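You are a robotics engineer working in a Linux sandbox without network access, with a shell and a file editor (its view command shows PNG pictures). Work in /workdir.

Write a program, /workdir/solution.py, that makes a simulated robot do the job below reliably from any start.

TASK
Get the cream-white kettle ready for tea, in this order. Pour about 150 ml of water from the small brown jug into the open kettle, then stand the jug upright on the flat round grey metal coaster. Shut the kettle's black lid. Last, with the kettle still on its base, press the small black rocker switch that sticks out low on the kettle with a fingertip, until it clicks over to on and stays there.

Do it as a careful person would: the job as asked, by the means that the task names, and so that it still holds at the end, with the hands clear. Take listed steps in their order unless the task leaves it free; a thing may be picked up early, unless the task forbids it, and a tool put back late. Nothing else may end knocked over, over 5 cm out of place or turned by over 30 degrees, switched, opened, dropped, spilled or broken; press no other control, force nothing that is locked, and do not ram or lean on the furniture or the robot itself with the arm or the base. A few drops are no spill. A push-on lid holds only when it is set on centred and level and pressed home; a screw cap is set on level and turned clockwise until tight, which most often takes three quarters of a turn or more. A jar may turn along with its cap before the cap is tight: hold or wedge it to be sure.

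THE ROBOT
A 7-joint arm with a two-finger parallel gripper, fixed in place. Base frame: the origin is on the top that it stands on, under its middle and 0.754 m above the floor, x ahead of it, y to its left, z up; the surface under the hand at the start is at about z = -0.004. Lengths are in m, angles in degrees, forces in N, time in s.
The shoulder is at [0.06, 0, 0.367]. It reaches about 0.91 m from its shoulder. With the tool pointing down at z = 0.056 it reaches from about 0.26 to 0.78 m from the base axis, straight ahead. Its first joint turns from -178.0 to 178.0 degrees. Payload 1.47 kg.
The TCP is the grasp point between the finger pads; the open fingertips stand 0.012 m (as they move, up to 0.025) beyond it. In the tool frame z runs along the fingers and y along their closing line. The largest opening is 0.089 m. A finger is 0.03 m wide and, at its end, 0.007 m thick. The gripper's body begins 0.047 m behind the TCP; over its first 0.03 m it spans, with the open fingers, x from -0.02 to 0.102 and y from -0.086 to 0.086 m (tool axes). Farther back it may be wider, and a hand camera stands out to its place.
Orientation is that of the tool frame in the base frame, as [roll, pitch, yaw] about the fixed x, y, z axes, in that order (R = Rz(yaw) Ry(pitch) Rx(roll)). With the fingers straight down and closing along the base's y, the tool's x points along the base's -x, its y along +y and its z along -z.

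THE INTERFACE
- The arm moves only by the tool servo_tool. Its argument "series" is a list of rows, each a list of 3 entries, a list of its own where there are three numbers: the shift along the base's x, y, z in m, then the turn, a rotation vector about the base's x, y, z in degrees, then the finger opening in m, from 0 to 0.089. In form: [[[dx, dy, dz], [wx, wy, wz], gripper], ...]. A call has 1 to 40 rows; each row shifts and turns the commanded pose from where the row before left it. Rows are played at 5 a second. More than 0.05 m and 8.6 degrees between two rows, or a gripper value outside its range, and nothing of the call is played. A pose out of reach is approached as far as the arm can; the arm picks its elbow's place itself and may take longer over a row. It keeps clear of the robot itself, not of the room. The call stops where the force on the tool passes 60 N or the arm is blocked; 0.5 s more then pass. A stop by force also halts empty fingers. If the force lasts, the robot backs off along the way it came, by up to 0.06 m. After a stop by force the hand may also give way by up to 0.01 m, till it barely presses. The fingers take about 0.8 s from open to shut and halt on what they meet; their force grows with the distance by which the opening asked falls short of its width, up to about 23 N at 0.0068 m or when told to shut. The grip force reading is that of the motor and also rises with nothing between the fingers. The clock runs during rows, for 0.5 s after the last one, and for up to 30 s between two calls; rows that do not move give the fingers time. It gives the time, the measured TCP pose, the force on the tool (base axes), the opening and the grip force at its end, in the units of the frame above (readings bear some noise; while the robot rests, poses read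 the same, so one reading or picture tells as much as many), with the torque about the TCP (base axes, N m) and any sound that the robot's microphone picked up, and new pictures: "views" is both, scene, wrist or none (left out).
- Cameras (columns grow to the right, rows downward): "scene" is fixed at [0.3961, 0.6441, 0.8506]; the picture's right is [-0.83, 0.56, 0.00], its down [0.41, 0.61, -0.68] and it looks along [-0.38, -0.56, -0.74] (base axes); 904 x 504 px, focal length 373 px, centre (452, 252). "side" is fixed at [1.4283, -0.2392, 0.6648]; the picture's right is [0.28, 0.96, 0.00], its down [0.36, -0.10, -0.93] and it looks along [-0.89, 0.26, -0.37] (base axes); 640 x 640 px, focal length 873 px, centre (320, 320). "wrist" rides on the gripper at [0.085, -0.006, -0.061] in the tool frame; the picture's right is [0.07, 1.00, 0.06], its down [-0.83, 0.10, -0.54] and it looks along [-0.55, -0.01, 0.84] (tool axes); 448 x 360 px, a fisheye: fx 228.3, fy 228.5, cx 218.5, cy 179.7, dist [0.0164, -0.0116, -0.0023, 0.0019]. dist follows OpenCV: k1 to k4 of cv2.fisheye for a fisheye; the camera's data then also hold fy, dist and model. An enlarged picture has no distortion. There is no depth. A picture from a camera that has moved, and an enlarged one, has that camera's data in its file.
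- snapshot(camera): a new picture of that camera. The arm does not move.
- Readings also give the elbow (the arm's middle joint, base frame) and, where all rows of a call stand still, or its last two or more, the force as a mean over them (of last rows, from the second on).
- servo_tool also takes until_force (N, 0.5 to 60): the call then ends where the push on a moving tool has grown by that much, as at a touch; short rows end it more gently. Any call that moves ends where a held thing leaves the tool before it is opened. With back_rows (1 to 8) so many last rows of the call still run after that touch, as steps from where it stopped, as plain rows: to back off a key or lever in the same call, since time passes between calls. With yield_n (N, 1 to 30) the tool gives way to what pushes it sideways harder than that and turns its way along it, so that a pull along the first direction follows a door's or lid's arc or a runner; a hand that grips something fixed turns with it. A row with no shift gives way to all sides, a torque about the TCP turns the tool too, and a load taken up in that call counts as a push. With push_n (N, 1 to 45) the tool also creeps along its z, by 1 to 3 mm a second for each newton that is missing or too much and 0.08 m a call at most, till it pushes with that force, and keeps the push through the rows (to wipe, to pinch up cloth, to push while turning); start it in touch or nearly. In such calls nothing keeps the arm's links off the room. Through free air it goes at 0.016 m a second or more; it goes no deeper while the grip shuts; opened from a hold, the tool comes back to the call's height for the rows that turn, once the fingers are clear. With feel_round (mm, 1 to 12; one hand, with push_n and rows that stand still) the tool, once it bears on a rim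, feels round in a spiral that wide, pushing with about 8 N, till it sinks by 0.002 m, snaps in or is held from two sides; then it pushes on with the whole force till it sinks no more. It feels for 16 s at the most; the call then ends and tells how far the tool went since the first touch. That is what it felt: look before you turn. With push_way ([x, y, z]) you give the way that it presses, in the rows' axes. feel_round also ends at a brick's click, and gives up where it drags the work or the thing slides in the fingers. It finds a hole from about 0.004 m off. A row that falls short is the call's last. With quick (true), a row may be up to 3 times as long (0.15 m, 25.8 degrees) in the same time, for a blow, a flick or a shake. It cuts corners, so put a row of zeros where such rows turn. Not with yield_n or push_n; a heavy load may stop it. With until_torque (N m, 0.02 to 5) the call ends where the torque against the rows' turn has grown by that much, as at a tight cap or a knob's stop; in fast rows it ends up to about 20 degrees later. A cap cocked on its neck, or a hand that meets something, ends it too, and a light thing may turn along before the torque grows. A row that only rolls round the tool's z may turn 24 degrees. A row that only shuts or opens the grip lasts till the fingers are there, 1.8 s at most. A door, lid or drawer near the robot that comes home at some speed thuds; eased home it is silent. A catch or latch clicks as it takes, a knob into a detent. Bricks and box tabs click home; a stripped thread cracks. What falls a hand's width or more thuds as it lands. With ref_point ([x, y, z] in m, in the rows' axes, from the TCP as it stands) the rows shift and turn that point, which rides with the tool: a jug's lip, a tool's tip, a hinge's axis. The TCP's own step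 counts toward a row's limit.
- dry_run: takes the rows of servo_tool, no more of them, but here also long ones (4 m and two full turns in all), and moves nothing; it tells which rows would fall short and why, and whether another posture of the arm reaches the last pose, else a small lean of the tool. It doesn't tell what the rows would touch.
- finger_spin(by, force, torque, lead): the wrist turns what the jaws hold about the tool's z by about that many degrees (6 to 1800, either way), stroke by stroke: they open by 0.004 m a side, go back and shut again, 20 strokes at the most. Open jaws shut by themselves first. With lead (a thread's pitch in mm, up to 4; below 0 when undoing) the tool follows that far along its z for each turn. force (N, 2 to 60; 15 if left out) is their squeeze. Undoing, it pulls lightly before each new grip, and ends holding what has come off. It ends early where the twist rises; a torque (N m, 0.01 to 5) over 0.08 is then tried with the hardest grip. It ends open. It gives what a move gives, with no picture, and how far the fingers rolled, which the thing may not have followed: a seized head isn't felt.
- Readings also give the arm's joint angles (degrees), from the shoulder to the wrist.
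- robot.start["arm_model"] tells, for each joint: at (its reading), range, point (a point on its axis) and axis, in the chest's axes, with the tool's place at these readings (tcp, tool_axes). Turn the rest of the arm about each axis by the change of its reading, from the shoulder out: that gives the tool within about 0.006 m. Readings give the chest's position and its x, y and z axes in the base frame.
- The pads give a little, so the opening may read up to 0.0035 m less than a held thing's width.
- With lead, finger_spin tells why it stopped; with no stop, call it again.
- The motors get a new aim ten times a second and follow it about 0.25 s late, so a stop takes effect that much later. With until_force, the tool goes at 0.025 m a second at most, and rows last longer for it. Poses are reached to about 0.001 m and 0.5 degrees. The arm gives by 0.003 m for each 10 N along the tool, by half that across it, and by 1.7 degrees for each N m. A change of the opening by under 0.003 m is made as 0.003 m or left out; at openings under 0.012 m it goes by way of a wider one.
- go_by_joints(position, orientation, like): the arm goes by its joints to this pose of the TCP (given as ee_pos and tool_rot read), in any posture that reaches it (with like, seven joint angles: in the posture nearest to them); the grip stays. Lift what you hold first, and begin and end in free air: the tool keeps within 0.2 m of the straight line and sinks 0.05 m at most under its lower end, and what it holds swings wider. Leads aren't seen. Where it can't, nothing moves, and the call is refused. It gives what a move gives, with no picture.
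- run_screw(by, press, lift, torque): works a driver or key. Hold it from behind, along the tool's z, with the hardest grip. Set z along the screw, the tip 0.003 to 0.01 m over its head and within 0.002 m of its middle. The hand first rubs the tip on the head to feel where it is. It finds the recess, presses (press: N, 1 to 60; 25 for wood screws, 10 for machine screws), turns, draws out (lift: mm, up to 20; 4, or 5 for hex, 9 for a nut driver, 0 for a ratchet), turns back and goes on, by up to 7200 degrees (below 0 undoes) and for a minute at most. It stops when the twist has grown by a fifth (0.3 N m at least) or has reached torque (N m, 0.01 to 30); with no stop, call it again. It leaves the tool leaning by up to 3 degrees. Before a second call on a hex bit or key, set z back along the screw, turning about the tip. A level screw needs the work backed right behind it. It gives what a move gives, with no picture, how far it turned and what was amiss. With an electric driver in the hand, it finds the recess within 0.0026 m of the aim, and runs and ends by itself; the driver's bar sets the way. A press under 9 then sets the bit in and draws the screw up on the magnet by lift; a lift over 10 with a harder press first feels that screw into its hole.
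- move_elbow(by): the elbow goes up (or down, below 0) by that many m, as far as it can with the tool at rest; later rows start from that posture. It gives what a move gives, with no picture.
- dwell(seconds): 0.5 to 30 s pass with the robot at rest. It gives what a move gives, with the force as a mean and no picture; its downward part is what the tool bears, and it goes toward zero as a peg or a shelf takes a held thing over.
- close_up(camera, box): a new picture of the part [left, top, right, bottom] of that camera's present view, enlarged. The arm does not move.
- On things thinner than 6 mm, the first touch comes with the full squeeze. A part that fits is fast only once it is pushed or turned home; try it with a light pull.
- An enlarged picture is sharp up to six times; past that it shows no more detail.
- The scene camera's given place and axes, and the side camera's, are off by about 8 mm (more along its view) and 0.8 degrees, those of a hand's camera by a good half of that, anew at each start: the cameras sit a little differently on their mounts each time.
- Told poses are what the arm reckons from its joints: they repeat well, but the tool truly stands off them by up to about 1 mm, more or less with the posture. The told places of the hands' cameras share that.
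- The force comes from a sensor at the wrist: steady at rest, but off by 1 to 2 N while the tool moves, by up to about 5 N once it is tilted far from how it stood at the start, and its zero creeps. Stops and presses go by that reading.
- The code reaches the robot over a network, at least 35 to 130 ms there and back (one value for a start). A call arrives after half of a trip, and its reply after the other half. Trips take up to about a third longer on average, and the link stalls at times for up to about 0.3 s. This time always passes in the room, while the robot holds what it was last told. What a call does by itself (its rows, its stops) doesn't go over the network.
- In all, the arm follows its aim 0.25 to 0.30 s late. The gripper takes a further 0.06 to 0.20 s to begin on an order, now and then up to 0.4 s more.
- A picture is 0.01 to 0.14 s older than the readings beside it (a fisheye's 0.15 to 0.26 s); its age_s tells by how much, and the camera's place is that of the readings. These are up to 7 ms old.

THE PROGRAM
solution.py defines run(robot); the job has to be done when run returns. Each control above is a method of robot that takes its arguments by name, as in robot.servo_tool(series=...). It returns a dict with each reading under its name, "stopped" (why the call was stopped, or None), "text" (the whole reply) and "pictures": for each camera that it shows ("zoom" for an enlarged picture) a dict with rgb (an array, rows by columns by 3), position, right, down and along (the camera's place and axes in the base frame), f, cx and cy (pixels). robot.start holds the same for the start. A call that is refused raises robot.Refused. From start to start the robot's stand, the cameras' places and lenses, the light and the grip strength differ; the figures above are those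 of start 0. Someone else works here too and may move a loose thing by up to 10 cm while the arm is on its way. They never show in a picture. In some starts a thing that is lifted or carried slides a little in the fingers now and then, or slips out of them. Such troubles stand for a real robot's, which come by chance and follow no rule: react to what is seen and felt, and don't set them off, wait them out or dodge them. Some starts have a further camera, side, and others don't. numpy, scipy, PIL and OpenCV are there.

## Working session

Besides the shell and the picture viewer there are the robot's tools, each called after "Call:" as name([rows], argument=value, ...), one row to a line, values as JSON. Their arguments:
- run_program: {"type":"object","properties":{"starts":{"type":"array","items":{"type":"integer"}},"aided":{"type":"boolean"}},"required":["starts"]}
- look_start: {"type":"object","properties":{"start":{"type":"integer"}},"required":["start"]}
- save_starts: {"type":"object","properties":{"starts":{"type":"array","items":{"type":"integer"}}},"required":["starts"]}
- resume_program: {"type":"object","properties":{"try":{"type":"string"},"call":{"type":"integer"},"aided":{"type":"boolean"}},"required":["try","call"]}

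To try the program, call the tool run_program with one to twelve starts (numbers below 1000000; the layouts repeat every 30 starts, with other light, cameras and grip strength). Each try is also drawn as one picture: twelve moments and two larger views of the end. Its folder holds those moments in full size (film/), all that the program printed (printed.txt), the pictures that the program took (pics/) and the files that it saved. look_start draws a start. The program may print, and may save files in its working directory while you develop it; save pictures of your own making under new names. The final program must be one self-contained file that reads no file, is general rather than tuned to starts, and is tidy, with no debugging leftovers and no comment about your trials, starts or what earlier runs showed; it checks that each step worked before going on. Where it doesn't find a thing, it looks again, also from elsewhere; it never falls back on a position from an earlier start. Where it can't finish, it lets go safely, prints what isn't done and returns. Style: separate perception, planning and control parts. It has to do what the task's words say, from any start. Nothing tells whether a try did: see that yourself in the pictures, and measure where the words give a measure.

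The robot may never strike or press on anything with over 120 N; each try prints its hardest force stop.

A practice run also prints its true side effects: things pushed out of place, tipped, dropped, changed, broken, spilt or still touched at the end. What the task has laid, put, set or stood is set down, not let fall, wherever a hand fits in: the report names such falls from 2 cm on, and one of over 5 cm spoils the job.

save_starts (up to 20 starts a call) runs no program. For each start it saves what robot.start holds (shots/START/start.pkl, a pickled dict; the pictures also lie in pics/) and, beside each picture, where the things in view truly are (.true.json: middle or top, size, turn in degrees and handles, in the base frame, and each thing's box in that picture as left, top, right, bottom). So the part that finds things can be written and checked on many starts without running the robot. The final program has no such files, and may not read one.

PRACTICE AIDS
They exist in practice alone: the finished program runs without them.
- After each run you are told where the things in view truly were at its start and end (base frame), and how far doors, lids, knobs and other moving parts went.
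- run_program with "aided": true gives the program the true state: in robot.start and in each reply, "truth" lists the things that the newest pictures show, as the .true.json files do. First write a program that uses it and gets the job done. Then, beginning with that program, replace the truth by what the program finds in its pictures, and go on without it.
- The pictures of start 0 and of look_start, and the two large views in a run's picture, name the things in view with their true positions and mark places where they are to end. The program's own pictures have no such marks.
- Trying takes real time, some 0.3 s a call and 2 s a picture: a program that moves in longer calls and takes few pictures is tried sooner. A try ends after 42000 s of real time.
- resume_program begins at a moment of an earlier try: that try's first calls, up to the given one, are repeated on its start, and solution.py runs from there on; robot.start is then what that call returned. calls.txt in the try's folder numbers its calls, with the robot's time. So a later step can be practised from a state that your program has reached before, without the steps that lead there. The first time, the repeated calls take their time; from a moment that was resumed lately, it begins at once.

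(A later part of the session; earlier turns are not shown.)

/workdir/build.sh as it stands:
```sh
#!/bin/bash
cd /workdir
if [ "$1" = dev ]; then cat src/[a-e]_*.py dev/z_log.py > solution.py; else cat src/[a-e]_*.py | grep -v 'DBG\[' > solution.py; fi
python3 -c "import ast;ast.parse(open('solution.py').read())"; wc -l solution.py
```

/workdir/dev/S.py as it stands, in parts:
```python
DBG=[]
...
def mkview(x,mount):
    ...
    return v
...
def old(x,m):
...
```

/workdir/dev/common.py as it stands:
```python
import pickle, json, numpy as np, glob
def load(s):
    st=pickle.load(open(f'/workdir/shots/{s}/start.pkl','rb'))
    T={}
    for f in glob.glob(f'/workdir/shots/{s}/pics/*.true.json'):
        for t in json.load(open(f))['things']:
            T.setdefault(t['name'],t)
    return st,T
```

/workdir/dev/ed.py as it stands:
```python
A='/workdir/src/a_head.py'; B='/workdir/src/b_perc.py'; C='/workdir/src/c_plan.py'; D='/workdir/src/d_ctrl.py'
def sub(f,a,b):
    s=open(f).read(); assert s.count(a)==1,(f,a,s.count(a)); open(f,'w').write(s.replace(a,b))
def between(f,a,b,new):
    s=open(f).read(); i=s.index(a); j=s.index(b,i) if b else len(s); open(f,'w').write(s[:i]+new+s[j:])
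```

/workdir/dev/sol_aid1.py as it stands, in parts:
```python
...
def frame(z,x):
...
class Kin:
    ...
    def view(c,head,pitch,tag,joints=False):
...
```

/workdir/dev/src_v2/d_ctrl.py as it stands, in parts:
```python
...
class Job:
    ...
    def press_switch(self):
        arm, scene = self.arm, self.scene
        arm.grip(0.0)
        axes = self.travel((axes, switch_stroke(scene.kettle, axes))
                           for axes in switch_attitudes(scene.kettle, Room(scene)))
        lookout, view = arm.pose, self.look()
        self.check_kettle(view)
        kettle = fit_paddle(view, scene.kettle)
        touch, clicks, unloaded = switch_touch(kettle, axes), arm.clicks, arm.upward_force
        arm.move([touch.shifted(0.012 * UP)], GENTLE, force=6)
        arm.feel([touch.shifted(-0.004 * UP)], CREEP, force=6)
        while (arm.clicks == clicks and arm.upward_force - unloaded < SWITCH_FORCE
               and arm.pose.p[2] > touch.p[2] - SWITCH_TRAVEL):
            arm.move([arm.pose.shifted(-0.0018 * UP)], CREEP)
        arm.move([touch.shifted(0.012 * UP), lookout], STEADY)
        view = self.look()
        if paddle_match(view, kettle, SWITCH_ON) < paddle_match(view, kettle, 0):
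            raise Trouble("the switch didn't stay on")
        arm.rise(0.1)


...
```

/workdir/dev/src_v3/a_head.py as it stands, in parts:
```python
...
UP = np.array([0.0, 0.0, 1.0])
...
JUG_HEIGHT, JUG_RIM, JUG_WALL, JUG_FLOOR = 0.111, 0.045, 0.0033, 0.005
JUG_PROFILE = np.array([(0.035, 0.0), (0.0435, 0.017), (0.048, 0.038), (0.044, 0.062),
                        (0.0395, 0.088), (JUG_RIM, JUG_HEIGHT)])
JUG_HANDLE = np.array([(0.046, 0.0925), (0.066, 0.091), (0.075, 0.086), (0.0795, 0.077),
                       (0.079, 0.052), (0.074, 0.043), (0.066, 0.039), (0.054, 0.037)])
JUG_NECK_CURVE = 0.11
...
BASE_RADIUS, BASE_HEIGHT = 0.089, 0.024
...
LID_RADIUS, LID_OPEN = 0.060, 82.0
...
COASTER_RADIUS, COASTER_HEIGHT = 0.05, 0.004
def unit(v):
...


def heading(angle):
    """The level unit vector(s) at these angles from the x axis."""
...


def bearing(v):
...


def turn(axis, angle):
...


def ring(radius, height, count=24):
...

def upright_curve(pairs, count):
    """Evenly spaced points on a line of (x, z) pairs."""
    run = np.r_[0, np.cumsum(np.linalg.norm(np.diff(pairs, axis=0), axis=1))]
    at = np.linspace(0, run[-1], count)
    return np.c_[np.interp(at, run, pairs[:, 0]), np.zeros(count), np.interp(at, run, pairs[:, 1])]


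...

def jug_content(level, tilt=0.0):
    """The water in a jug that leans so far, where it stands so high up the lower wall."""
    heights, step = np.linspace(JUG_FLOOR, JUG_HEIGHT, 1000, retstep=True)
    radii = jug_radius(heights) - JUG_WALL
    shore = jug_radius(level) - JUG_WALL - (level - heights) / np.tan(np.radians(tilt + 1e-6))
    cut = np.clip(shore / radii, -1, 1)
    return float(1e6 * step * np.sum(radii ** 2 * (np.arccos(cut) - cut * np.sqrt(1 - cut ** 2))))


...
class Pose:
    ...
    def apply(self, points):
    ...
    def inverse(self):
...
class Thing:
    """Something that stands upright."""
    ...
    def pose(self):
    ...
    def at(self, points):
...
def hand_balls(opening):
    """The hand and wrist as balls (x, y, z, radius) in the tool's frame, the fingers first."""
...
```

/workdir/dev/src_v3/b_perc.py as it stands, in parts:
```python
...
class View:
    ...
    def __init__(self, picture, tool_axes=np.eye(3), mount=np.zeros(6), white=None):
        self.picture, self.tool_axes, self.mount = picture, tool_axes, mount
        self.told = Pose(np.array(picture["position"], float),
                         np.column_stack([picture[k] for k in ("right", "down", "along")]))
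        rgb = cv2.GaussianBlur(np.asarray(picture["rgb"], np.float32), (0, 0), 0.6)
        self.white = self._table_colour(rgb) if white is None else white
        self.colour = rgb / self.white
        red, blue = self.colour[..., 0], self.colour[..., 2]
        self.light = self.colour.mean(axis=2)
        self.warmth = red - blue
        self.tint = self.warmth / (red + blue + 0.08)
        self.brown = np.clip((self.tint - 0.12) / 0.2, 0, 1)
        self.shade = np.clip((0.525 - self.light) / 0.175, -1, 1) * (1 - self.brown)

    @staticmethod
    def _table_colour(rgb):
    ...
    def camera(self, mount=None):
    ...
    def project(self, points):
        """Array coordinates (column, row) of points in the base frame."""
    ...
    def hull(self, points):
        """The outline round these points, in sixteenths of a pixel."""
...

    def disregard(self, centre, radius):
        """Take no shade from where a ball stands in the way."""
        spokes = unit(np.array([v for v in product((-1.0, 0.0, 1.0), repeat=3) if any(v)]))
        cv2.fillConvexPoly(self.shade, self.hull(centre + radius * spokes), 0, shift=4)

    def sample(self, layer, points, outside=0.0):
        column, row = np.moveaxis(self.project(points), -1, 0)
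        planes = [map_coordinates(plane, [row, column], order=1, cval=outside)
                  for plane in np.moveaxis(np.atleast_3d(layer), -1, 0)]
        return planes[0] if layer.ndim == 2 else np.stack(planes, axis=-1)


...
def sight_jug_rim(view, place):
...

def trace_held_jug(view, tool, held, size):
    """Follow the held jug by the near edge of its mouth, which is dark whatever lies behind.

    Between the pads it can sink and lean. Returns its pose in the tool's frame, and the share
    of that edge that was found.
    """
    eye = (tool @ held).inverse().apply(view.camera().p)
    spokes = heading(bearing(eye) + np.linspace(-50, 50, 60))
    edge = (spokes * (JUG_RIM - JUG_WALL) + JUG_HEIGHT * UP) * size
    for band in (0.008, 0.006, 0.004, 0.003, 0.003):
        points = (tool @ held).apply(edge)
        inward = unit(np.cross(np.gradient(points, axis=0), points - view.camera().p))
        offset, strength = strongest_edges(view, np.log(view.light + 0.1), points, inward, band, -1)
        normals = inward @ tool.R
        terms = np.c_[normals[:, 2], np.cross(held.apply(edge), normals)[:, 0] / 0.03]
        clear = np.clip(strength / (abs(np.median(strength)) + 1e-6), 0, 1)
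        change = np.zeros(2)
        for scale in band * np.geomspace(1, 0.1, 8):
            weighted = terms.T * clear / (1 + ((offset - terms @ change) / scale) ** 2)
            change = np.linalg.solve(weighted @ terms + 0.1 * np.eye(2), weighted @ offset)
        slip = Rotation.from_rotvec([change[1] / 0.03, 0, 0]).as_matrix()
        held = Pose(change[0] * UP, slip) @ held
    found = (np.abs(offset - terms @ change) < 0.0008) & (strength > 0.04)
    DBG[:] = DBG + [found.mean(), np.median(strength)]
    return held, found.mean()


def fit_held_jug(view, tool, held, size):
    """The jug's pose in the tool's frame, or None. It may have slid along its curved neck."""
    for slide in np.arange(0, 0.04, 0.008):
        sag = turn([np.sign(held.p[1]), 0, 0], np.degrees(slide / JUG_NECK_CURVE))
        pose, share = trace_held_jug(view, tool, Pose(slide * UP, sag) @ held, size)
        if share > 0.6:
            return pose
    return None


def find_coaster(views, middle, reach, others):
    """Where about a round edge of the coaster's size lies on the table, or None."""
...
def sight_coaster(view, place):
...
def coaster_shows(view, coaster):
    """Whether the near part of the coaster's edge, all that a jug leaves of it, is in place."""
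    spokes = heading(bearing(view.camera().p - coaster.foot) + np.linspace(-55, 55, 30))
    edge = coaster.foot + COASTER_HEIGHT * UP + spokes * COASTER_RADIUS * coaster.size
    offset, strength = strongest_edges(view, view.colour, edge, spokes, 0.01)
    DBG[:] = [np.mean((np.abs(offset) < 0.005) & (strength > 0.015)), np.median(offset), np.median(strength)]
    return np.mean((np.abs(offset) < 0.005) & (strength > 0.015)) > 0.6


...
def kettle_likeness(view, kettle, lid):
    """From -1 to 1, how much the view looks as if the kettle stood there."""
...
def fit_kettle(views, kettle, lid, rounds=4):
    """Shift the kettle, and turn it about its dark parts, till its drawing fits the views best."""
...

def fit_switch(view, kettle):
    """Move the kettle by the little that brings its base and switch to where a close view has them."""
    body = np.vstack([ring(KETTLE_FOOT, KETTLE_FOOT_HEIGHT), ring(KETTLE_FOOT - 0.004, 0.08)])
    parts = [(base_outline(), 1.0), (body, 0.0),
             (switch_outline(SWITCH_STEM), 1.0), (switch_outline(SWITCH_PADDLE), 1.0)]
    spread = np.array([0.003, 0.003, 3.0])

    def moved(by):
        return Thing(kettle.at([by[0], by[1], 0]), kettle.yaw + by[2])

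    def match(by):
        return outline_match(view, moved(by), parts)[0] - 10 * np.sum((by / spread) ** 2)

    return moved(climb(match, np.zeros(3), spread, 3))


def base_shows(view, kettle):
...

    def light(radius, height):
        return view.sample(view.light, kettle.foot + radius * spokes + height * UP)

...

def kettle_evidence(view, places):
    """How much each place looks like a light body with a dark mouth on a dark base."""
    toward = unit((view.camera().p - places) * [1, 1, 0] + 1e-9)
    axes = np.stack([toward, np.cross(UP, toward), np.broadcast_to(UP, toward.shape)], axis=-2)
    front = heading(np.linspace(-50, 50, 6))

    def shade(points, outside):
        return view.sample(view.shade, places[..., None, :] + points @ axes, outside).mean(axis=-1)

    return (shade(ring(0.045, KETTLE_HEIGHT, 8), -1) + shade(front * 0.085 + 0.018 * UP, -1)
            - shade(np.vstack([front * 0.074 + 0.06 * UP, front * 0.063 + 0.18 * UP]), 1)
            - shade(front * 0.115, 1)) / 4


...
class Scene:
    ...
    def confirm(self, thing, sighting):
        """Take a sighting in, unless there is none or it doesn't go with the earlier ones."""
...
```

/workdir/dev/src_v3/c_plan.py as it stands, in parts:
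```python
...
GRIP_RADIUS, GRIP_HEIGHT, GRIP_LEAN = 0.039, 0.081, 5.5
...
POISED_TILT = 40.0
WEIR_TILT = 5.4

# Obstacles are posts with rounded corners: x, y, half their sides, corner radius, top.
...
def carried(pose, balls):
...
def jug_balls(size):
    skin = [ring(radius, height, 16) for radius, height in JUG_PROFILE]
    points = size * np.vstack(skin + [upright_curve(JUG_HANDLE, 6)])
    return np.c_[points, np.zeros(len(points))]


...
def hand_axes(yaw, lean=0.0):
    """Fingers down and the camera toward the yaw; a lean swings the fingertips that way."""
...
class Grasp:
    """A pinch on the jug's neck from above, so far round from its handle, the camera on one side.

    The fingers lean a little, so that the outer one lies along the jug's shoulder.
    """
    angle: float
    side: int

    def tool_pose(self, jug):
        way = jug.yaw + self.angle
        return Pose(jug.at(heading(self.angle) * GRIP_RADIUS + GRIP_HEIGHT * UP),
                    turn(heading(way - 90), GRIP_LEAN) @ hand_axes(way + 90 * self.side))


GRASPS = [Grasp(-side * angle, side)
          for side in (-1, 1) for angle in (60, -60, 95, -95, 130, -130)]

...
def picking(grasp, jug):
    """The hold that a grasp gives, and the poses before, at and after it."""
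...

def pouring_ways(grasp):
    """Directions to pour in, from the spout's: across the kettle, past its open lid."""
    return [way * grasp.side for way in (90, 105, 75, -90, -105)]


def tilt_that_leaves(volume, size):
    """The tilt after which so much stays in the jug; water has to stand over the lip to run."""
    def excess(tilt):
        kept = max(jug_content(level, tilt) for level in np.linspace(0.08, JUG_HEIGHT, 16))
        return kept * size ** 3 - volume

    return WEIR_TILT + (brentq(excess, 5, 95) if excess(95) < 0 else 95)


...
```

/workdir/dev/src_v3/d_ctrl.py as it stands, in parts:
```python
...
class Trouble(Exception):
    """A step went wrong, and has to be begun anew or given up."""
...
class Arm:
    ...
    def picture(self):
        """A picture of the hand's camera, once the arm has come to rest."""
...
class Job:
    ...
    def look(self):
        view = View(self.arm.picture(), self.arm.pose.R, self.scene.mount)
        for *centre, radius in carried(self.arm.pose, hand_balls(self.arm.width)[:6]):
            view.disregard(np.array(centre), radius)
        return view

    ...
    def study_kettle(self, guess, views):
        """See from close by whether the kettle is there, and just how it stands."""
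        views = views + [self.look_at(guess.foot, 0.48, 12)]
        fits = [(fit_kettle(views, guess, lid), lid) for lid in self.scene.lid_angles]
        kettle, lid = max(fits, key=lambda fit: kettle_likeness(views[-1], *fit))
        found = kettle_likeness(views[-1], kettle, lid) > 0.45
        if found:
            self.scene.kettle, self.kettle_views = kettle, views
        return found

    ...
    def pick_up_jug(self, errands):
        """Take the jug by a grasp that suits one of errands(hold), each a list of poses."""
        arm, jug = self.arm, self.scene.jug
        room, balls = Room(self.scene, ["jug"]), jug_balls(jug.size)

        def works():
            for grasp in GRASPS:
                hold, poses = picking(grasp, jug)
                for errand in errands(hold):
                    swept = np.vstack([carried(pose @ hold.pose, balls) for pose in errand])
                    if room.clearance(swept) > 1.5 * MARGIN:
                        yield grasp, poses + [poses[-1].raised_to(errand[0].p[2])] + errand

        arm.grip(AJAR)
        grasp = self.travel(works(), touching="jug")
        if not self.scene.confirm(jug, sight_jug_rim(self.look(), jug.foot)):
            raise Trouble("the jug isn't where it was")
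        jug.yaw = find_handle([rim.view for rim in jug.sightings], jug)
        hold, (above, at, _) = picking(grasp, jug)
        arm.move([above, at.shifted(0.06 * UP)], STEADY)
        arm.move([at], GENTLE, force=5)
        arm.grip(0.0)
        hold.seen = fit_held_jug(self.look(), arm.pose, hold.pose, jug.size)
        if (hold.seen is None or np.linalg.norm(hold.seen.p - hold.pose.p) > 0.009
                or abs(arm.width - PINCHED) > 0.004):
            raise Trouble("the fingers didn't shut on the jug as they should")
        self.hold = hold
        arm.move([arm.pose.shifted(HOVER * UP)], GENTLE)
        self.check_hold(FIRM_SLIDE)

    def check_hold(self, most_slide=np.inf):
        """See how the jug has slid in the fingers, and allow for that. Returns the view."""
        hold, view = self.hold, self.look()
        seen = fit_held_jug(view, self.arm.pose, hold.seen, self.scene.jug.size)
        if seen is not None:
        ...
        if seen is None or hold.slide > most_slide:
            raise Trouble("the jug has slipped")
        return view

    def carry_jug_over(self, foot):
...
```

View /workdir/dev/v.png

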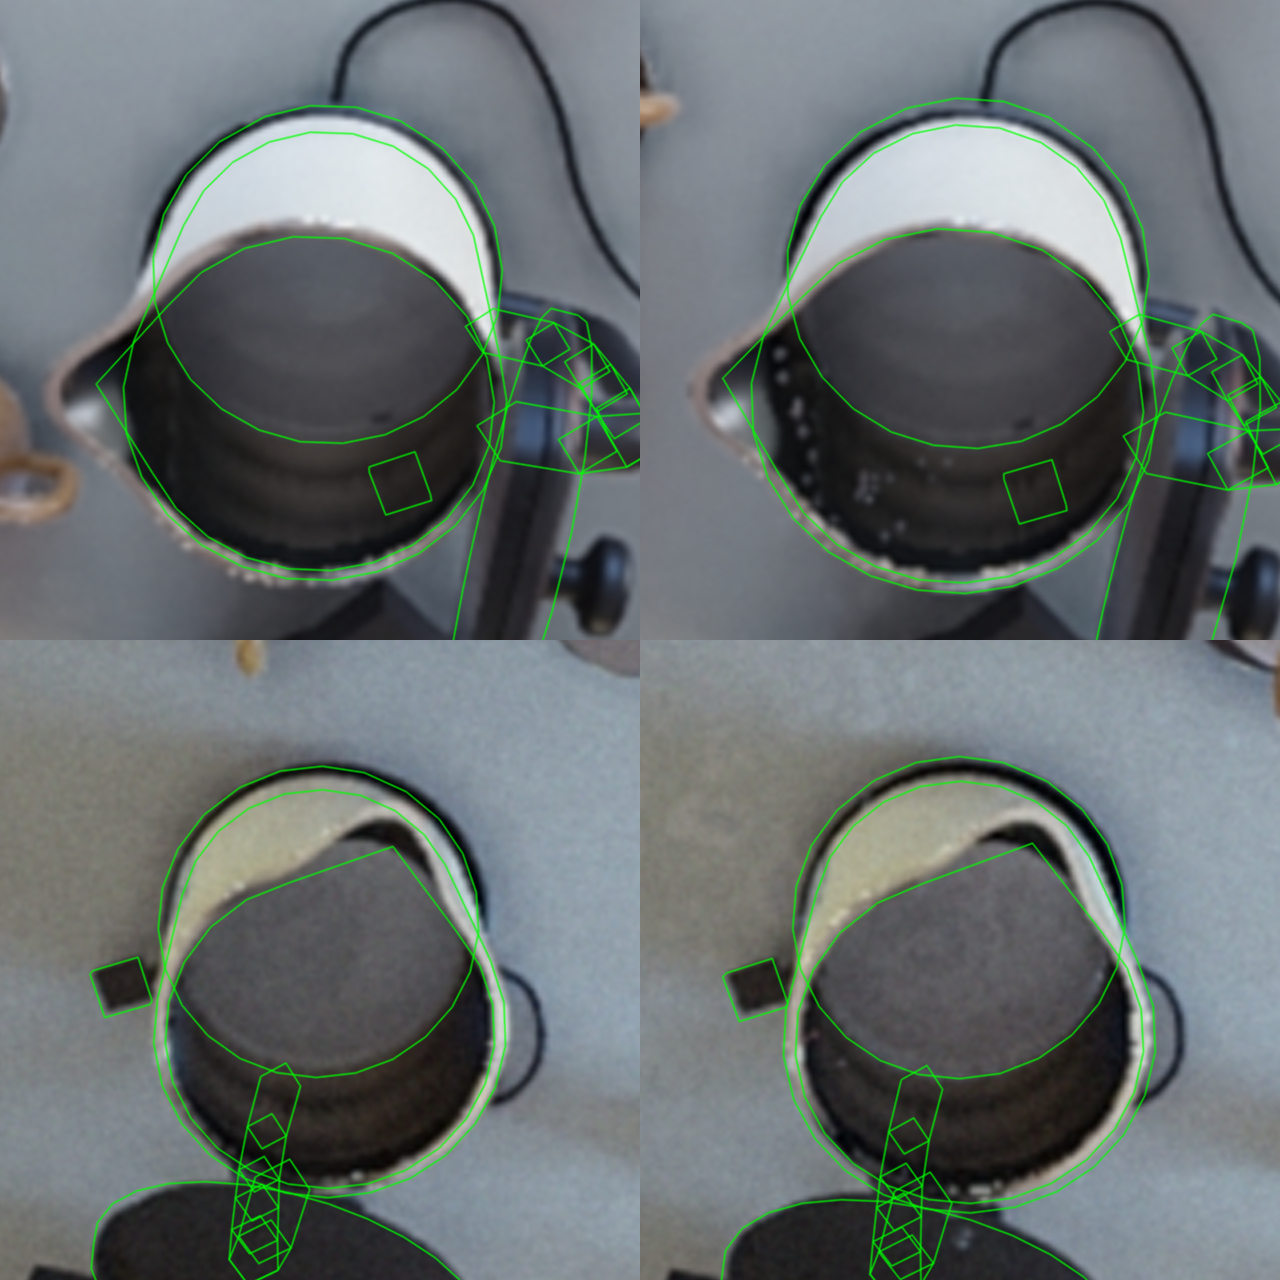

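```bash
cd /workdir/dev; cat > r6.py <<'E'
from S import *
O=pickle.load(open('r3.pk','rb')); T=[];M=[]
for d in sorted(glob.glob('../runs/01[12]*')):
    fs=sorted(glob.glob(d+'/*_find.pkl')); ks=sorted(glob.glob(d+'/*_study_kettle.pkl')); m=np.zeros(6)
    x=pickle.load(open(fs[0],'rb')); ov=mkview(x,m); c=[e for e in O if e[0]==fs[0]]
    views=[ov]; k=Thing(c[0][5],c[0][6]); o=[]
    for f in ks[:2]:
        x=pickle.load(open(f,'rb')); m[:]=old(x,x['mount']) if '011' in d else x['mount']; v=mkview(x,m); views.append(v); k=fit_kettle(views,k,LID_OPEN)
        a=fit_kettle([v],k,LID_OPEN); o+=[np.linalg.norm(a.foot-k.foot)*1e3,a.yaw-k.yaw]
    for r in(.02,.04):
        for s in ring(r,0,6):
            g=Thing(k.foot+s,k.yaw); a=fit_kettle([v],g,LID_OPEN); M.append((r*1e3,np.linalg.norm(a.foot-g.foot)*1e3))
    T.append(o)
print(np.array(T).T); M=np.array(M)
for r in(20,40): print(np.percentile(M[M[:,0]==r,1],[0,5,50]))
E
python3 r6.py
```

```text
[[ 0.3  2.4  1.4  1.7  1.3  0.3  2.   1.2  0.7  0.8  1.7  2.1  2.3  2.   0.4  0.4  1.3  0.8  0.8  3.4  0.4  0.4  1.5  0. ]
 [-1.9 -3.8  0.6  0.   0.6  0.6 -0.6 -0.6  1.2  0.   0.   0.  -0.6 -0.6 -0.6  0.6  0.6 -0.6 -0.6 -2.5 -0.6 -0.6  0.   0. ]
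 [ 0.   0.8  0.7  0.8  0.8  0.4  0.8  1.1  1.1  0.8  0.7  1.1  1.6  0.   0.   0.8  0.8  0.8  0.   1.8  0.8  0.   0.   0. ]
 [ 0.  -0.6  0.   0.   0.6 -0.6  0.   0.   0.  -1.2  0.   0.  -3.1  0.   0.   0.6  0.  -1.2  0.  -3.8 -0.6  0.   0.   0. ]]
[ 8.1 18.9 20.1]
[17.5 39.  40. ]
```

```bash
cd /workdir/dev; cat > e1.py <<'E'
from ed import *
# 1 weir
sub(C,"WEIR_TILT = 5.4\n","WEIR_TILT_PER_ML = 0.044\n")
sub(C,"    return WEIR_TILT + (brentq","    return WEIR_TILT_PER_ML * volume + (brentq")
# 2 kettle
sub(B,'''def fit_switch(view, kettle):
    """Move the kettle by the little that brings its base and switch to where a close view has them."""''','''def kettle_shows(view, kettle, lid):
    """Whether this view, taken by itself, has the kettle in that place."""
    shift = fit_kettle([view], kettle, lid, rounds=2).foot - kettle.foot
    return kettle_likeness(view, kettle, lid) > 0.33 and np.linalg.norm(shift) < 0.01


def fit_switch(view, kettle):
    """Move the kettle a little, so that its base and switch are where a close view has them."""''')
sub(D,"kettle_likeness(views[-1], kettle, lid) > 0.45","kettle_shows(views[-1], kettle, lid)")
# 3 hidden parts
sub(A,'''def upright_curve(''','''def ball(centre, radius):
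    """Points all round a ball."""
    return centre + radius * unit(np.array([v for v in product((-1, 0, 1), repeat=3) if any(v)]))


def upright_curve(''')
sub(A,'''def jug_content(''','''def jug_skin():
    return np.vstack([ring(radius, height, 16) for radius, height in JUG_PROFILE])


def jug_content(''')
sub(C,'''    skin = [ring(radius, height, 16) for radius, height in JUG_PROFILE]
    points = size * np.vstack(skin + [upright_curve(JUG_HANDLE, 6)])
''','''    points = size * np.vstack([jug_skin(), upright_curve(JUG_HANDLE, 6)])
''')
sub(B,'''* (1 - self.brown)
''','''* (1 - self.brown)
        self.unhidden = np.ones_like(self.light)
''')
between(B,"    def disregard(","    def sample(",'''    def disregard(self, points):
        """Take nothing from where a convex thing with these corners stands in the way."""
        for layer in (self.shade, self.unhidden):
            cv2.fillConvexPoly(layer, self.hull(points), 0, shift=4)

    def share(self, found, points):
        """At what share of the points something was found, leaving out hidden ones."""
        weights = self.sample(self.unhidden, points)
        return weights @ found / max(weights.sum(), len(points) / 3)

''')
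sub(D,'''        for *centre, radius in carried(self.arm.pose, hand_balls(self.arm.width)[:6]):
            view.disregard(np.array(centre), radius)''','''        for *centre, radius in carried(self.arm.pose, hand_balls(self.arm.width)[:6]):
            view.disregard(ball(centre, radius))''')
sub(B,'''    DBG[:] = [np.mean((np.abs(offset) < 0.005) & (strength > 0.015)), np.median(offset), np.median(strength)]
    return np.mean((np.abs(offset) < 0.005) & (strength > 0.015)) > 0.6''','''    DBG[:] = [view.share((np.abs(offset) < 0.005) & (strength > 0.015), edge), view.sample(view.unhidden, edge).mean(), np.median(offset), np.median(strength)]
    return view.share((np.abs(offset) < 0.005) & (strength > 0.015), edge) > 0.6''')
between(B,"    def light(radius, height):","def kettle_evidence",'''    edge = kettle.foot + BASE_RADIUS * spokes + BASE_HEIGHT * UP

    def light(outward, upward):
        return view.sample(view.light, edge + outward * spokes + upward * UP)

    base = np.min([light(outward, 0) for outward in np.linspace(-0.012, 0.008, 11)], axis=0)
    around = np.minimum(light(0.018, -BASE_HEIGHT), light(-0.024, 0.04))
    DBG[:] = [view.share(base < 0.6 * around, edge), view.sample(view.unhidden, edge).mean()]
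    return view.share(base < 0.6 * around, edge) > 0.58


''')
sub(B,'''np.linspace(-55, 55, 30))

    edge = kettle''','''np.linspace(-55, 55, 30))
    edge = kettle''')
# 4 rim in sight
between(B,"def trace_held_jug(","    for band in (0.008",'''def near_lip(view, pose, size):
    """The inner edge of the jug's mouth on the camera's side, in the jug's frame."""
    spokes = heading(bearing(pose.inverse().apply(view.camera().p)) + np.linspace(-50, 50, 60))
    return (spokes * (JUG_RIM - JUG_WALL) + JUG_HEIGHT * UP) * size


def lip_in_sight(view, tool, held, size):
    """Whether the near lip of a jug that is held so would be well inside the picture."""
    rows = view.project((tool @ held).apply(near_lip(view, tool @ held, size)))[:, 1]
    return np.percentile(rows, 75) < 0.95 * len(view.light)


def trace_held_jug(view, tool, held, size):
    """Follow the held jug by the near edge of its mouth, which is dark whatever lies behind.

    Between the pads it can sink and lean. Returns its pose in the tool's frame, and the share
    of that edge that was found.
    """
    edge = near_lip(view, tool @ held, size)
''')
sub(B,'''        if share > 0.6:
            return pose
    return None
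''','''        if share > 0.5:
            return pose
    return None


def disregard_jug(view, pose, size):
    for part in [jug_skin()] + [ball(point, 0.008) for point in upright_curve(JUG_HANDLE, 20)]:
        view.disregard(pose.apply(size * part))
''')
between(C,'''    The fingers lean a little, so''','''GRASPS = ''','''    The fingers lean a little, so that the outer one lies along the jug's shoulder.
    """
    angle: float
    side: int
    higher: float = 0.0

    def tool_pose(self, jug):
        way, lean = jug.yaw + self.angle, GRIP_LEAN - np.degrees(self.higher / JUG_NECK_CURVE)
        return Pose(jug.at(heading(self.angle) * GRIP_RADIUS + (GRIP_HEIGHT + self.higher) * UP),
                    turn(heading(way - 90), lean) @ hand_axes(way + 90 * self.side))


''')
sub(C,'''def pouring_ways(''','''def deepest_watchable(grasp, jug, view, tool):
    """The grasp, just so much higher up the neck that the hand's camera sees the jug's lip."""
    while grasp.higher < 0.007 and not lip_in_sight(view, tool, picking(grasp, jug)[0].pose, jug.size):
        grasp = replace(grasp, higher=grasp.higher + 0.001)
    return grasp


def pouring_ways(''')
sub(D,'''        if not self.scene.confirm(jug, sight_jug_rim(self.look(), jug.foot)):
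''','''        view = self.look()
        if not self.scene.confirm(jug, sight_jug_rim(view, jug.foot)):
''')
sub(D,"hold, (above, at, _) = picking(grasp, jug)","hold, (above, at, _) = picking(deepest_watchable(grasp, jug, view, arm.pose), jug)")
sub(D,'''            raise Trouble("the jug has slipped")
''','''            raise Trouble("the jug has slipped")
        disregard_jug(view, self.arm.pose @ seen, self.scene.jug.size)
''')
E
python3 e1.py; cat > r7.py <<'E'
from S import *
import re
O=pickle.load(open('r3.pk','rb')); ims=[]
def shares(fn,v,t,mk):
    o=[]
    for r in(0,.004,.012,.02,.03,.05):
        e=[]
        for dd in ring(r,0,8): fn(v,mk(t.foot+dd)); e.append(DBG[0])
        o.append(f'{min(e):.2f}-{max(e):.2f}')
    fn(v,t); return ' '.join(o)+' vis %.2f'%DBG[1]
for d in sorted(glob.glob('../runs/01[12]*')):
    txt=open(d+'/dev.txt').read().split('\n'); g=None
    s=int(d.split('start')[1])
    fs=sorted(glob.glob(d+'/*_find.pkl')); ks=sorted(glob.glob(d+'/*_study_kettle.pkl')); m=np.zeros(6)
    ld=lambda f:pickle.load(open(f,'rb'))
    c=[e for e in O if e[0]==fs[0]]; k=fit_kettle([mkview(ld(fs[0]),m),mkview(ld(ks[0]),m)],Thing(c[0][5],c[0][6]),LID_OPEN)
    for l in txt:
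        mm=re.search(r'Grasp\(angle=(-?\d+), side=(-?\d)',l)
        if mm: g=Grasp(int(mm[1]),int(mm[2]))
        mm=re.search(r' z (\S+) mount',l)
        if mm: z=float(mm[1])/1e3
        mm=re.search(r'pic (\d+) ',l)
        if mm: n=int(mm[1])
        if ('base_shows' in l or 'coaster_shows' in l) and glob.glob(f'{d}/{n:02d}_check_hold.pkl'):
            x=ld(f'{d}/{n:02d}_check_hold.pkl'); m[:]=old(x,x['mount']) if '011' in d else x['mount']; v=mkview(x,m); tool=Pose(x['p'],x['R'])
            gg=deepest_watchable(g,Thing(np.zeros(3)),v,tool)
            seen=fit_held_jug(v,tool,picking(g,Thing(np.zeros(3)))[0].pose,1); disregard_jug(v,tool@seen,1); k.foot[2]=z
            if 'base' in l: print(d[8:],'base',shares(base_shows,v,k,Thing),gg.higher)
            else:
                cv=mkview(ld(sorted(glob.glob(d+'/*_find_coaster.pkl'))[0]),m); p=find_coaster([cv],cv.camera().p*[1,1,0]+z*UP,.15,[]); e=sight_coaster(cv,p)
                print(d[8:],'coas',shares(coaster_shows,v,Thing(e.centre-COASTER_HEIGHT*UP,0,e.radius/.05),lambda f:Thing(f,0,e.radius/.05)))
            im=v.picture['rgb'][...,::-1].copy(); im[...,1][v.unhidden<.5]//=2; ims.append((DBG[1],im))
ims=[i for _,i in sorted(ims,key=lambda e:e[0])[:9]]
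cv2.imwrite('v.png',np.vstack([np.hstack(ims[i:i+3]) for i in(0,3,6)]))
E
python3 r7.py
```

```text
Traceback (most recent call last):
  File "/workdir/dev/r7.py", line 16, in <module>
    c=[e for e in O if e[0]==fs[0]]; k=fit_kettle([mkview(ld(fs[0]),m),mkview(ld(ks[0]),m)],Thing(c[0][5],c[0][6]),LID_OPEN)
                                                   ~~~~~~^^^^^^^^^^^^^
  File "/workdir/dev/S.py", line 11, in mkview
    for *c,r in carried(Pose(x['p'],x['R']),hand_balls(x.get('w',.089))[:6]): v.disregard(np.array(c),r)
                                                                              ~~~~~~~~~~~^^^^^^^^^^^^^^^
TypeError: View.disregard() takes 2 positional arguments but 3 were given
```

View /workdir/dev/v.png

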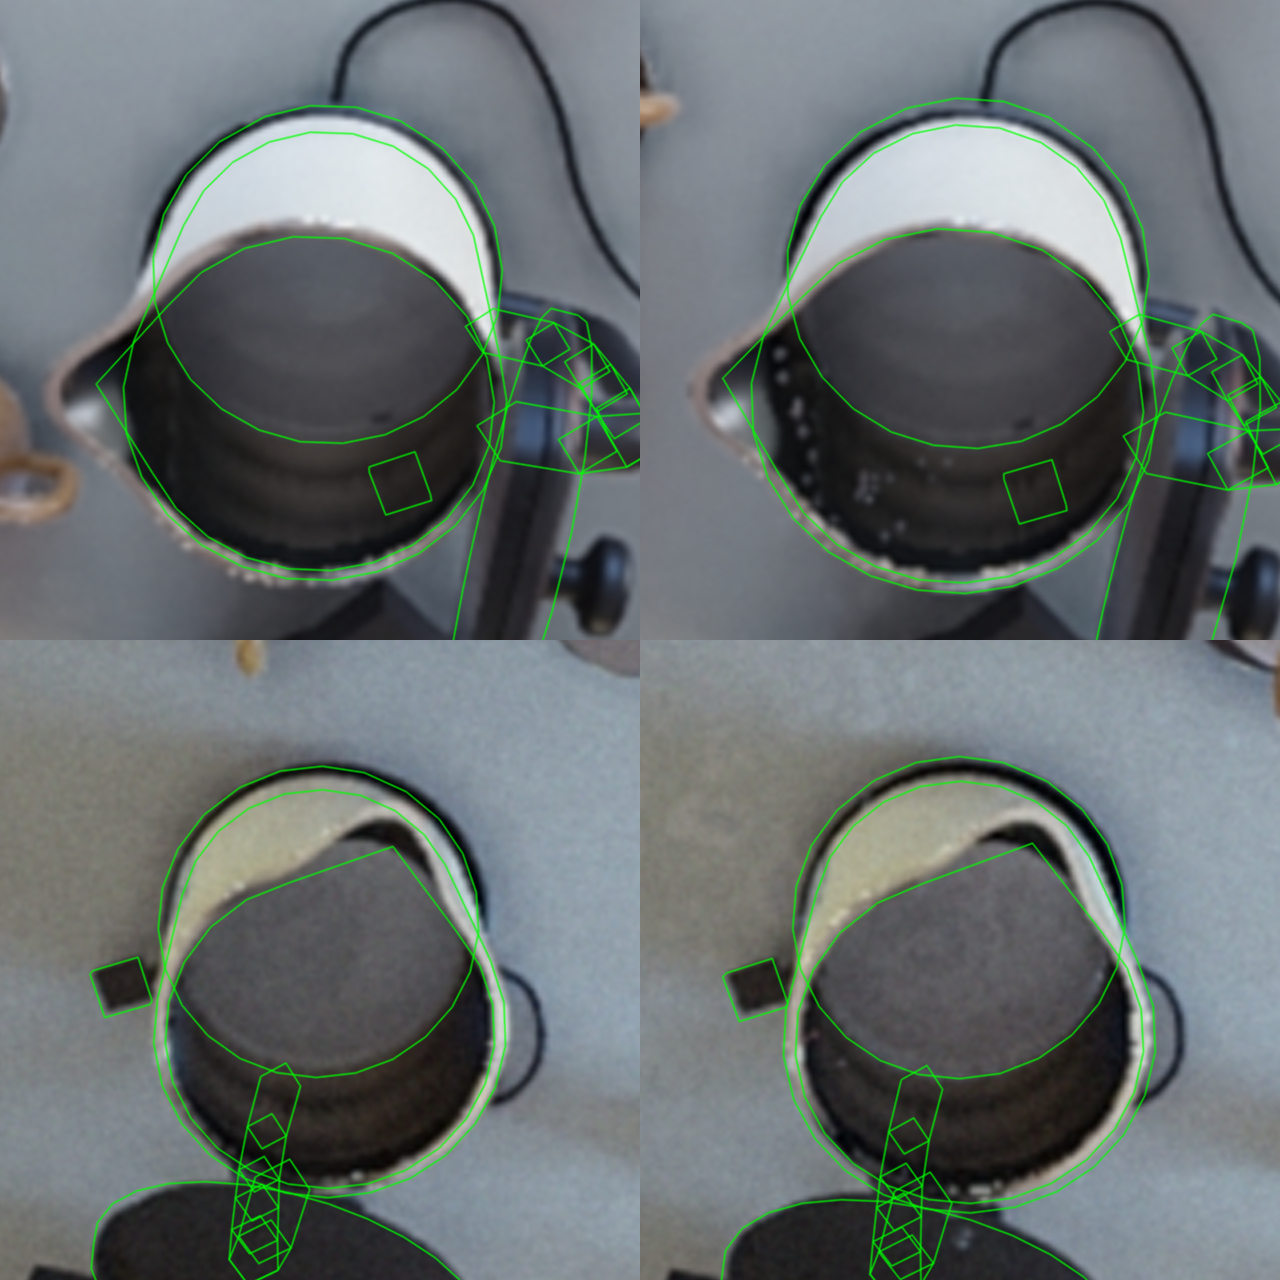

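```bash
cd /workdir/dev; sed -i 's/v.disregard(np.array(c),r)/v.disregard(ball(c,r))/' S.py; python3 r7.py
```

```text
011_start1 coas 1.00-1.00 0.93-1.00 0.00-0.67 0.00-0.52 0.00-1.00 0.00-0.30 vis 0.46
011_start11 coas 1.00-1.00 0.73-1.00 0.10-0.63 0.13-0.44 0.20-1.00 0.00-0.42 vis 1.00
011_start12 coas 1.00-1.00 0.80-1.00 0.00-0.71 0.12-1.00 0.00-0.38 0.00-0.90 vis 0.50
011_start13 coas 1.00-1.00 0.81-1.00 0.00-0.93 0.00-0.55 0.00-0.36 0.00-0.27 vis 0.53
011_start19 coas 1.00-1.00 0.71-1.00 0.00-0.70 0.00-0.41 0.00-0.42 0.00-0.31 vis 0.63
011_start2 coas 1.00-1.00 0.94-1.00 0.00-0.73 0.00-0.71 0.00-0.37 0.00-0.73 vis 0.57
011_start21 coas 1.00-1.00 0.69-1.00 0.06-0.80 0.16-1.00 0.00-0.50 0.00-0.25 vis 0.53
011_start28 coas 1.00-1.00 0.88-1.00 0.07-0.90 0.00-1.00 0.00-0.40 0.00-0.28 vis 0.53
011_start30 coas 1.00-1.00 0.88-1.00 0.00-0.73 0.00-0.54 0.00-0.29 0.00-0.29 vis 0.53
011_start4 coas 1.00-1.00 0.65-1.00 0.21-0.65 0.00-0.89 0.00-0.47 0.00-0.60 vis 0.57
011_start5 coas 1.00-1.00 0.81-1.00 0.00-0.94 0.05-0.53 0.00-1.00 0.00-0.39 vis 0.57
012_start41 base 1.00-1.00 1.00-1.00 0.67-1.00 0.23-1.00 0.07-0.63 0.00-0.33 vis 1.00 0.001
012_start41 coas 0.97-0.97 0.69-0.97 0.00-0.56 0.00-0.54 0.00-1.00 0.00-0.47 vis 0.97
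012_start43 base 1.00-1.00 1.00-1.00 1.00-1.00 0.18-1.00 0.00-0.69 0.00-0.37 vis 0.75 0.0
012_start43 coas 0.94-0.94 0.72-1.00 0.00-0.82 0.00-1.00 0.00-0.45 0.00-0.25 vis 0.57
012_start45 base 1.00-1.00 1.00-1.00 1.00-1.00 0.22-1.00 0.00-0.67 0.00-0.33 vis 0.70 0.0
012_start45 coas 1.00-1.00 0.68-1.00 0.00-0.93 0.00-0.64 0.00-0.77 0.00-0.24 vis 0.53
012_start47 base 1.00-1.00 1.00-1.00 0.99-1.00 0.09-0.81 0.00-0.61 0.00-0.37 vis 0.75 0.0
012_start47 coas 1.00-1.00 0.59-1.00 0.00-0.75 0.00-0.50 0.00-0.35 0.00-0.31 vis 0.57
012_start49 base 1.00-1.00 1.00-1.00 0.90-1.00 0.13-0.93 0.00-0.57 0.00-0.33 vis 1.00 0.0
012_start49 coas 1.00-1.00 0.93-1.00 0.03-0.53 0.03-0.40 0.00-0.35 0.00-0.69 vis 1.00
012_start51 base 1.00-1.00 1.00-1.00 1.00-1.00 0.20-1.00 0.00-0.82 0.00-0.39 vis 0.63 0.0
012_start51 coas 1.00-1.00 1.00-1.00 0.00-0.84 0.00-0.54 0.00-0.37 0.00-0.24 vis 0.50
012_start53 base 1.00-1.00 1.00-1.00 0.54-1.00 0.00-0.83 0.00-0.55 0.00-0.33 vis 0.83 0.0
012_start53 coas 1.00-1.00 0.83-1.00 0.05-0.71 0.00-0.49 0.00-0.76 0.00-0.41 vis 0.63
012_start56 base 1.00-1.00 1.00-1.00 0.64-1.00 0.08-1.00 0.00-0.68 0.00-0.36 vis 0.80 0.004
012_start56 coas 1.00-1.00 0.39-1.00 0.00-0.92 0.10-0.50 0.00-0.50 0.00-0.38 vis 0.57
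012_start58 base 1.00-1.00 1.00-1.00 0.87-1.00 0.17-1.00 0.00-0.57 0.00-0.30 vis 1.00 0.0
012_start58 coas 1.00-1.00 0.83-1.00 0.00-0.47 0.00-0.30 0.00-0.25 0.00-0.24 vis 1.00
012_start61 base 0.95-0.95 0.91-0.99 0.87-1.00 0.10-1.00 0.00-0.87 0.00-0.51 vis 0.70 0.0
012_start61 coas 0.94-0.94 0.07-1.00 0.01-0.98 0.00-0.56 0.00-0.50 0.00-0.42 vis 0.60
012_start63 base 1.00-1.00 0.90-1.00 0.00-1.00 0.00-1.00 0.00-0.53 0.00-0.31 vis 1.00 0.0
012_start63 coas 1.00-1.00 0.85-1.00 0.00-0.58 0.00-0.35 0.00-0.20 0.00-0.89 vis 0.84
012_start66 base 1.00-1.00 1.00-1.00 0.87-1.00 0.25-0.85 0.03-0.63 0.00-0.30 vis 0.84 0.0
012_start66 coas 1.00-1.00 0.88-1.00 0.00-0.78 0.00-0.56 0.00-1.00 0.00-0.18 vis 0.60
```

View /workdir/dev/v.png

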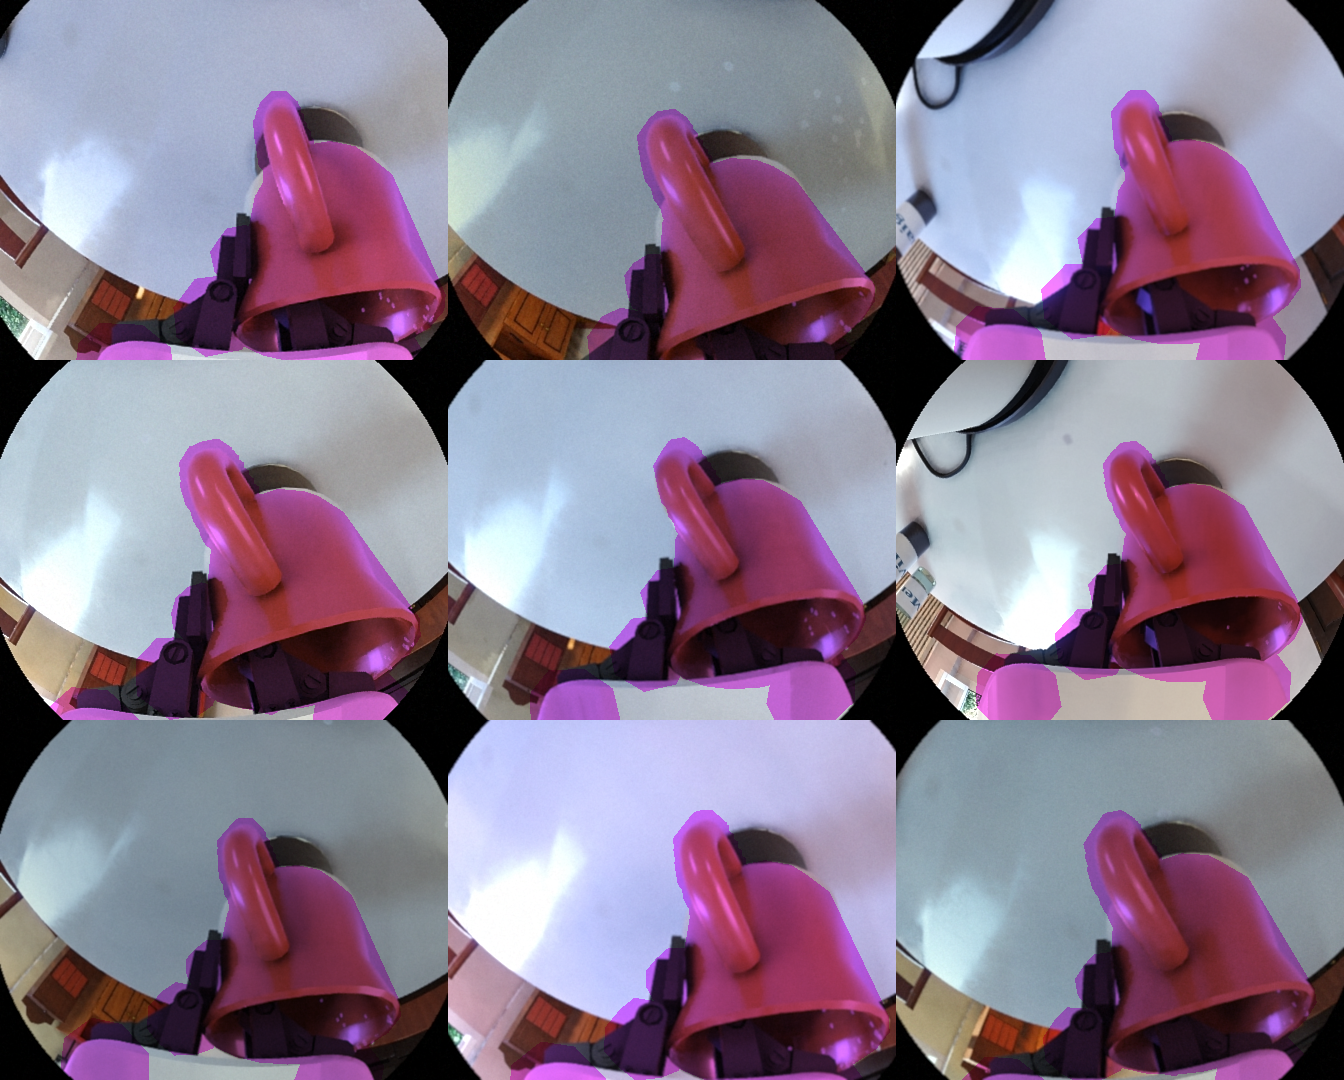

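```bash
cd /workdir/dev; cat > e2.py <<'E'
from ed import *
sub(B,"(strength > 0.015), edge) > 0.6\n","(strength > 0.015), edge) > 0.65\n")
sub(B,"edge) > 0.58","edge) > 0.7")
between(C,"    while grasp.higher < 0.007","def pouring_ways",'''    for higher in np.linspace(0, 0.008, 9):
        grasp = replace(grasp, higher=higher)
        if lip_in_sight(view, tool, picking(grasp, jug)[0].pose, jug.size):
            break
    return grasp


''')
E
python3 e2.py; cat m1.py; cd ..; ./build.sh; awk 'length>100{print FILENAME": "FNR": "length}' solution.py; python3 -m pyflakes solution.py
```

```text
# kinematic mock: runs the job with true places, no pictures
from S import *
import traceback
class Mock:
    class Refused(Exception): pass
    def __init__(s,st): s.start=st; s.K=Kinematics(st); s.q=np.array(st['joint angles']); s.w=.089; s.rows=0; s.sw=0; s.pose=s.K.forward(s.q)[0]
    def rep(s,**k): return dict(ee_pos=s.pose.p,tool_rot=Rotation.from_matrix(s.pose.R).as_euler('xyz',degrees=True),gripper_width=s.w,contact_force=[0,0,0],text='',**{'joint angles':s.q,'stopped':None,**k})
    def dry_run(s,series): return dict(text='')
    def dwell(s,seconds): return s.rep()
    def go_by_joints(s,position,orientation,like): s.q=np.array(like); s.pose=s.K.forward(s.q)[0]; s.sw+=1; LOG.append('swing'); return s.rep()
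    def servo_tool(s,series,until_force=None):
        for d,w,g in series:
            s.pose=Pose(s.pose.p+d,turn(w,1)@s.pose.R); q=s.K.solve(s.pose,s.q); s.rows+=1
            s.q=q; lw=s.K.leeway(q)
            if lw<.9 and LOG[-1:]!=['LIM']: LOG.append('LIM')
            if g==0 and s.w>0.02 and s.pose.p[2]<.1: s.w=.0111
            elif g>0 or (not J.hold and s.w!=.0111): s.w=g
            if until_force==3.5 and s.pose.p[2]<J.scene.table+.086: return s.rep(stopped='touch')
        s.n6=getattr(s,'n6',0)+(until_force==6)
        return s.rep(**({'heard':'click'} if until_force==10 or (until_force==6 and s.n6==3) else {}))
def mock(s,perturb=None):
    global J,LOG
    st,T=load(s); r=Mock(st); J=Job(r); t=true_scene(T); LOG=[]; t0=time.time()
    if perturb: perturb(t)
    from unittest.mock import MagicMock; J.look=lambda:MagicMock(); J.arm.close_up=lambda b:None; J.scene.confirm=lambda a,b:True; J.check_kettle=lambda v:None; J.scene.table=t.table
    G=Job.travel.__globals__
    G.update(sight_jug_rim=lambda v,p:Sighting(None,0,1,p,0),find_handle=lambda v,j:j.yaw,fit_held_jug=lambda v,t,h,s:h,coaster_shows=lambda *a:True,fit_kettle=lambda v,g,l:g,kettle_likeness=lambda *a:1,fit_switch=lambda v,k:k,base_shows=lambda *a:True)
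    tv=J.travel
    def travel(w,touching=None):
        c=tv(w,touching)
        if isinstance(c,Grasp): LOG.append(f'g{c.angle},{c.side}')
        elif isinstance(c,np.ndarray): o=t.kettle.yaw+120; LOG.append(f'sw lean{np.degrees(np.arccos(-c[2,2])):.0f} way{wrap(bearing(-c[:,2])-o):.0f} yaw{wrap(bearing(c[:,0])-o):.0f} q{r.q.round().astype(int)}')
        elif not isinstance(c,Pose): LOG.append(round(c) if abs(c-round(c))<1e-9 and isinstance(c,int) else f'y{c-J.scene.jug.yaw:.0f}')
        else: LOG.append('v')
        return c
    J.travel=travel
    try:
        J.look_at(t.jug.foot,.55,-4); J.study_kettle(t.kettle,[]); J.look_at(t.coaster.foot,.44,12); J.scene.coaster=t.coaster; J.study_jug(t.jug)
        J.tip_jug(78); J.put_jug_on_coaster(); J.stand_jug_on_coaster(); J.shut_lid(); J.press_switch()
    except Trouble as e: LOG.append('TROUBLE '+str(e)+str([f.name for f in traceback.extract_tb(e.__traceback__)][1:3]))
    print(s,r.rows,f'{time.time()-t0:.0f}s',*LOG,flush=True)
if __name__=='__main__':
    for s in (map(int,sys.argv[1:]) if sys.argv[1:] else range(40)): mock(s)
1458 solution.py
solution.py: 732: 101
solution.py: 802: 102
solution.py: 1193: 101
python3.13: No module named pyflakes
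```

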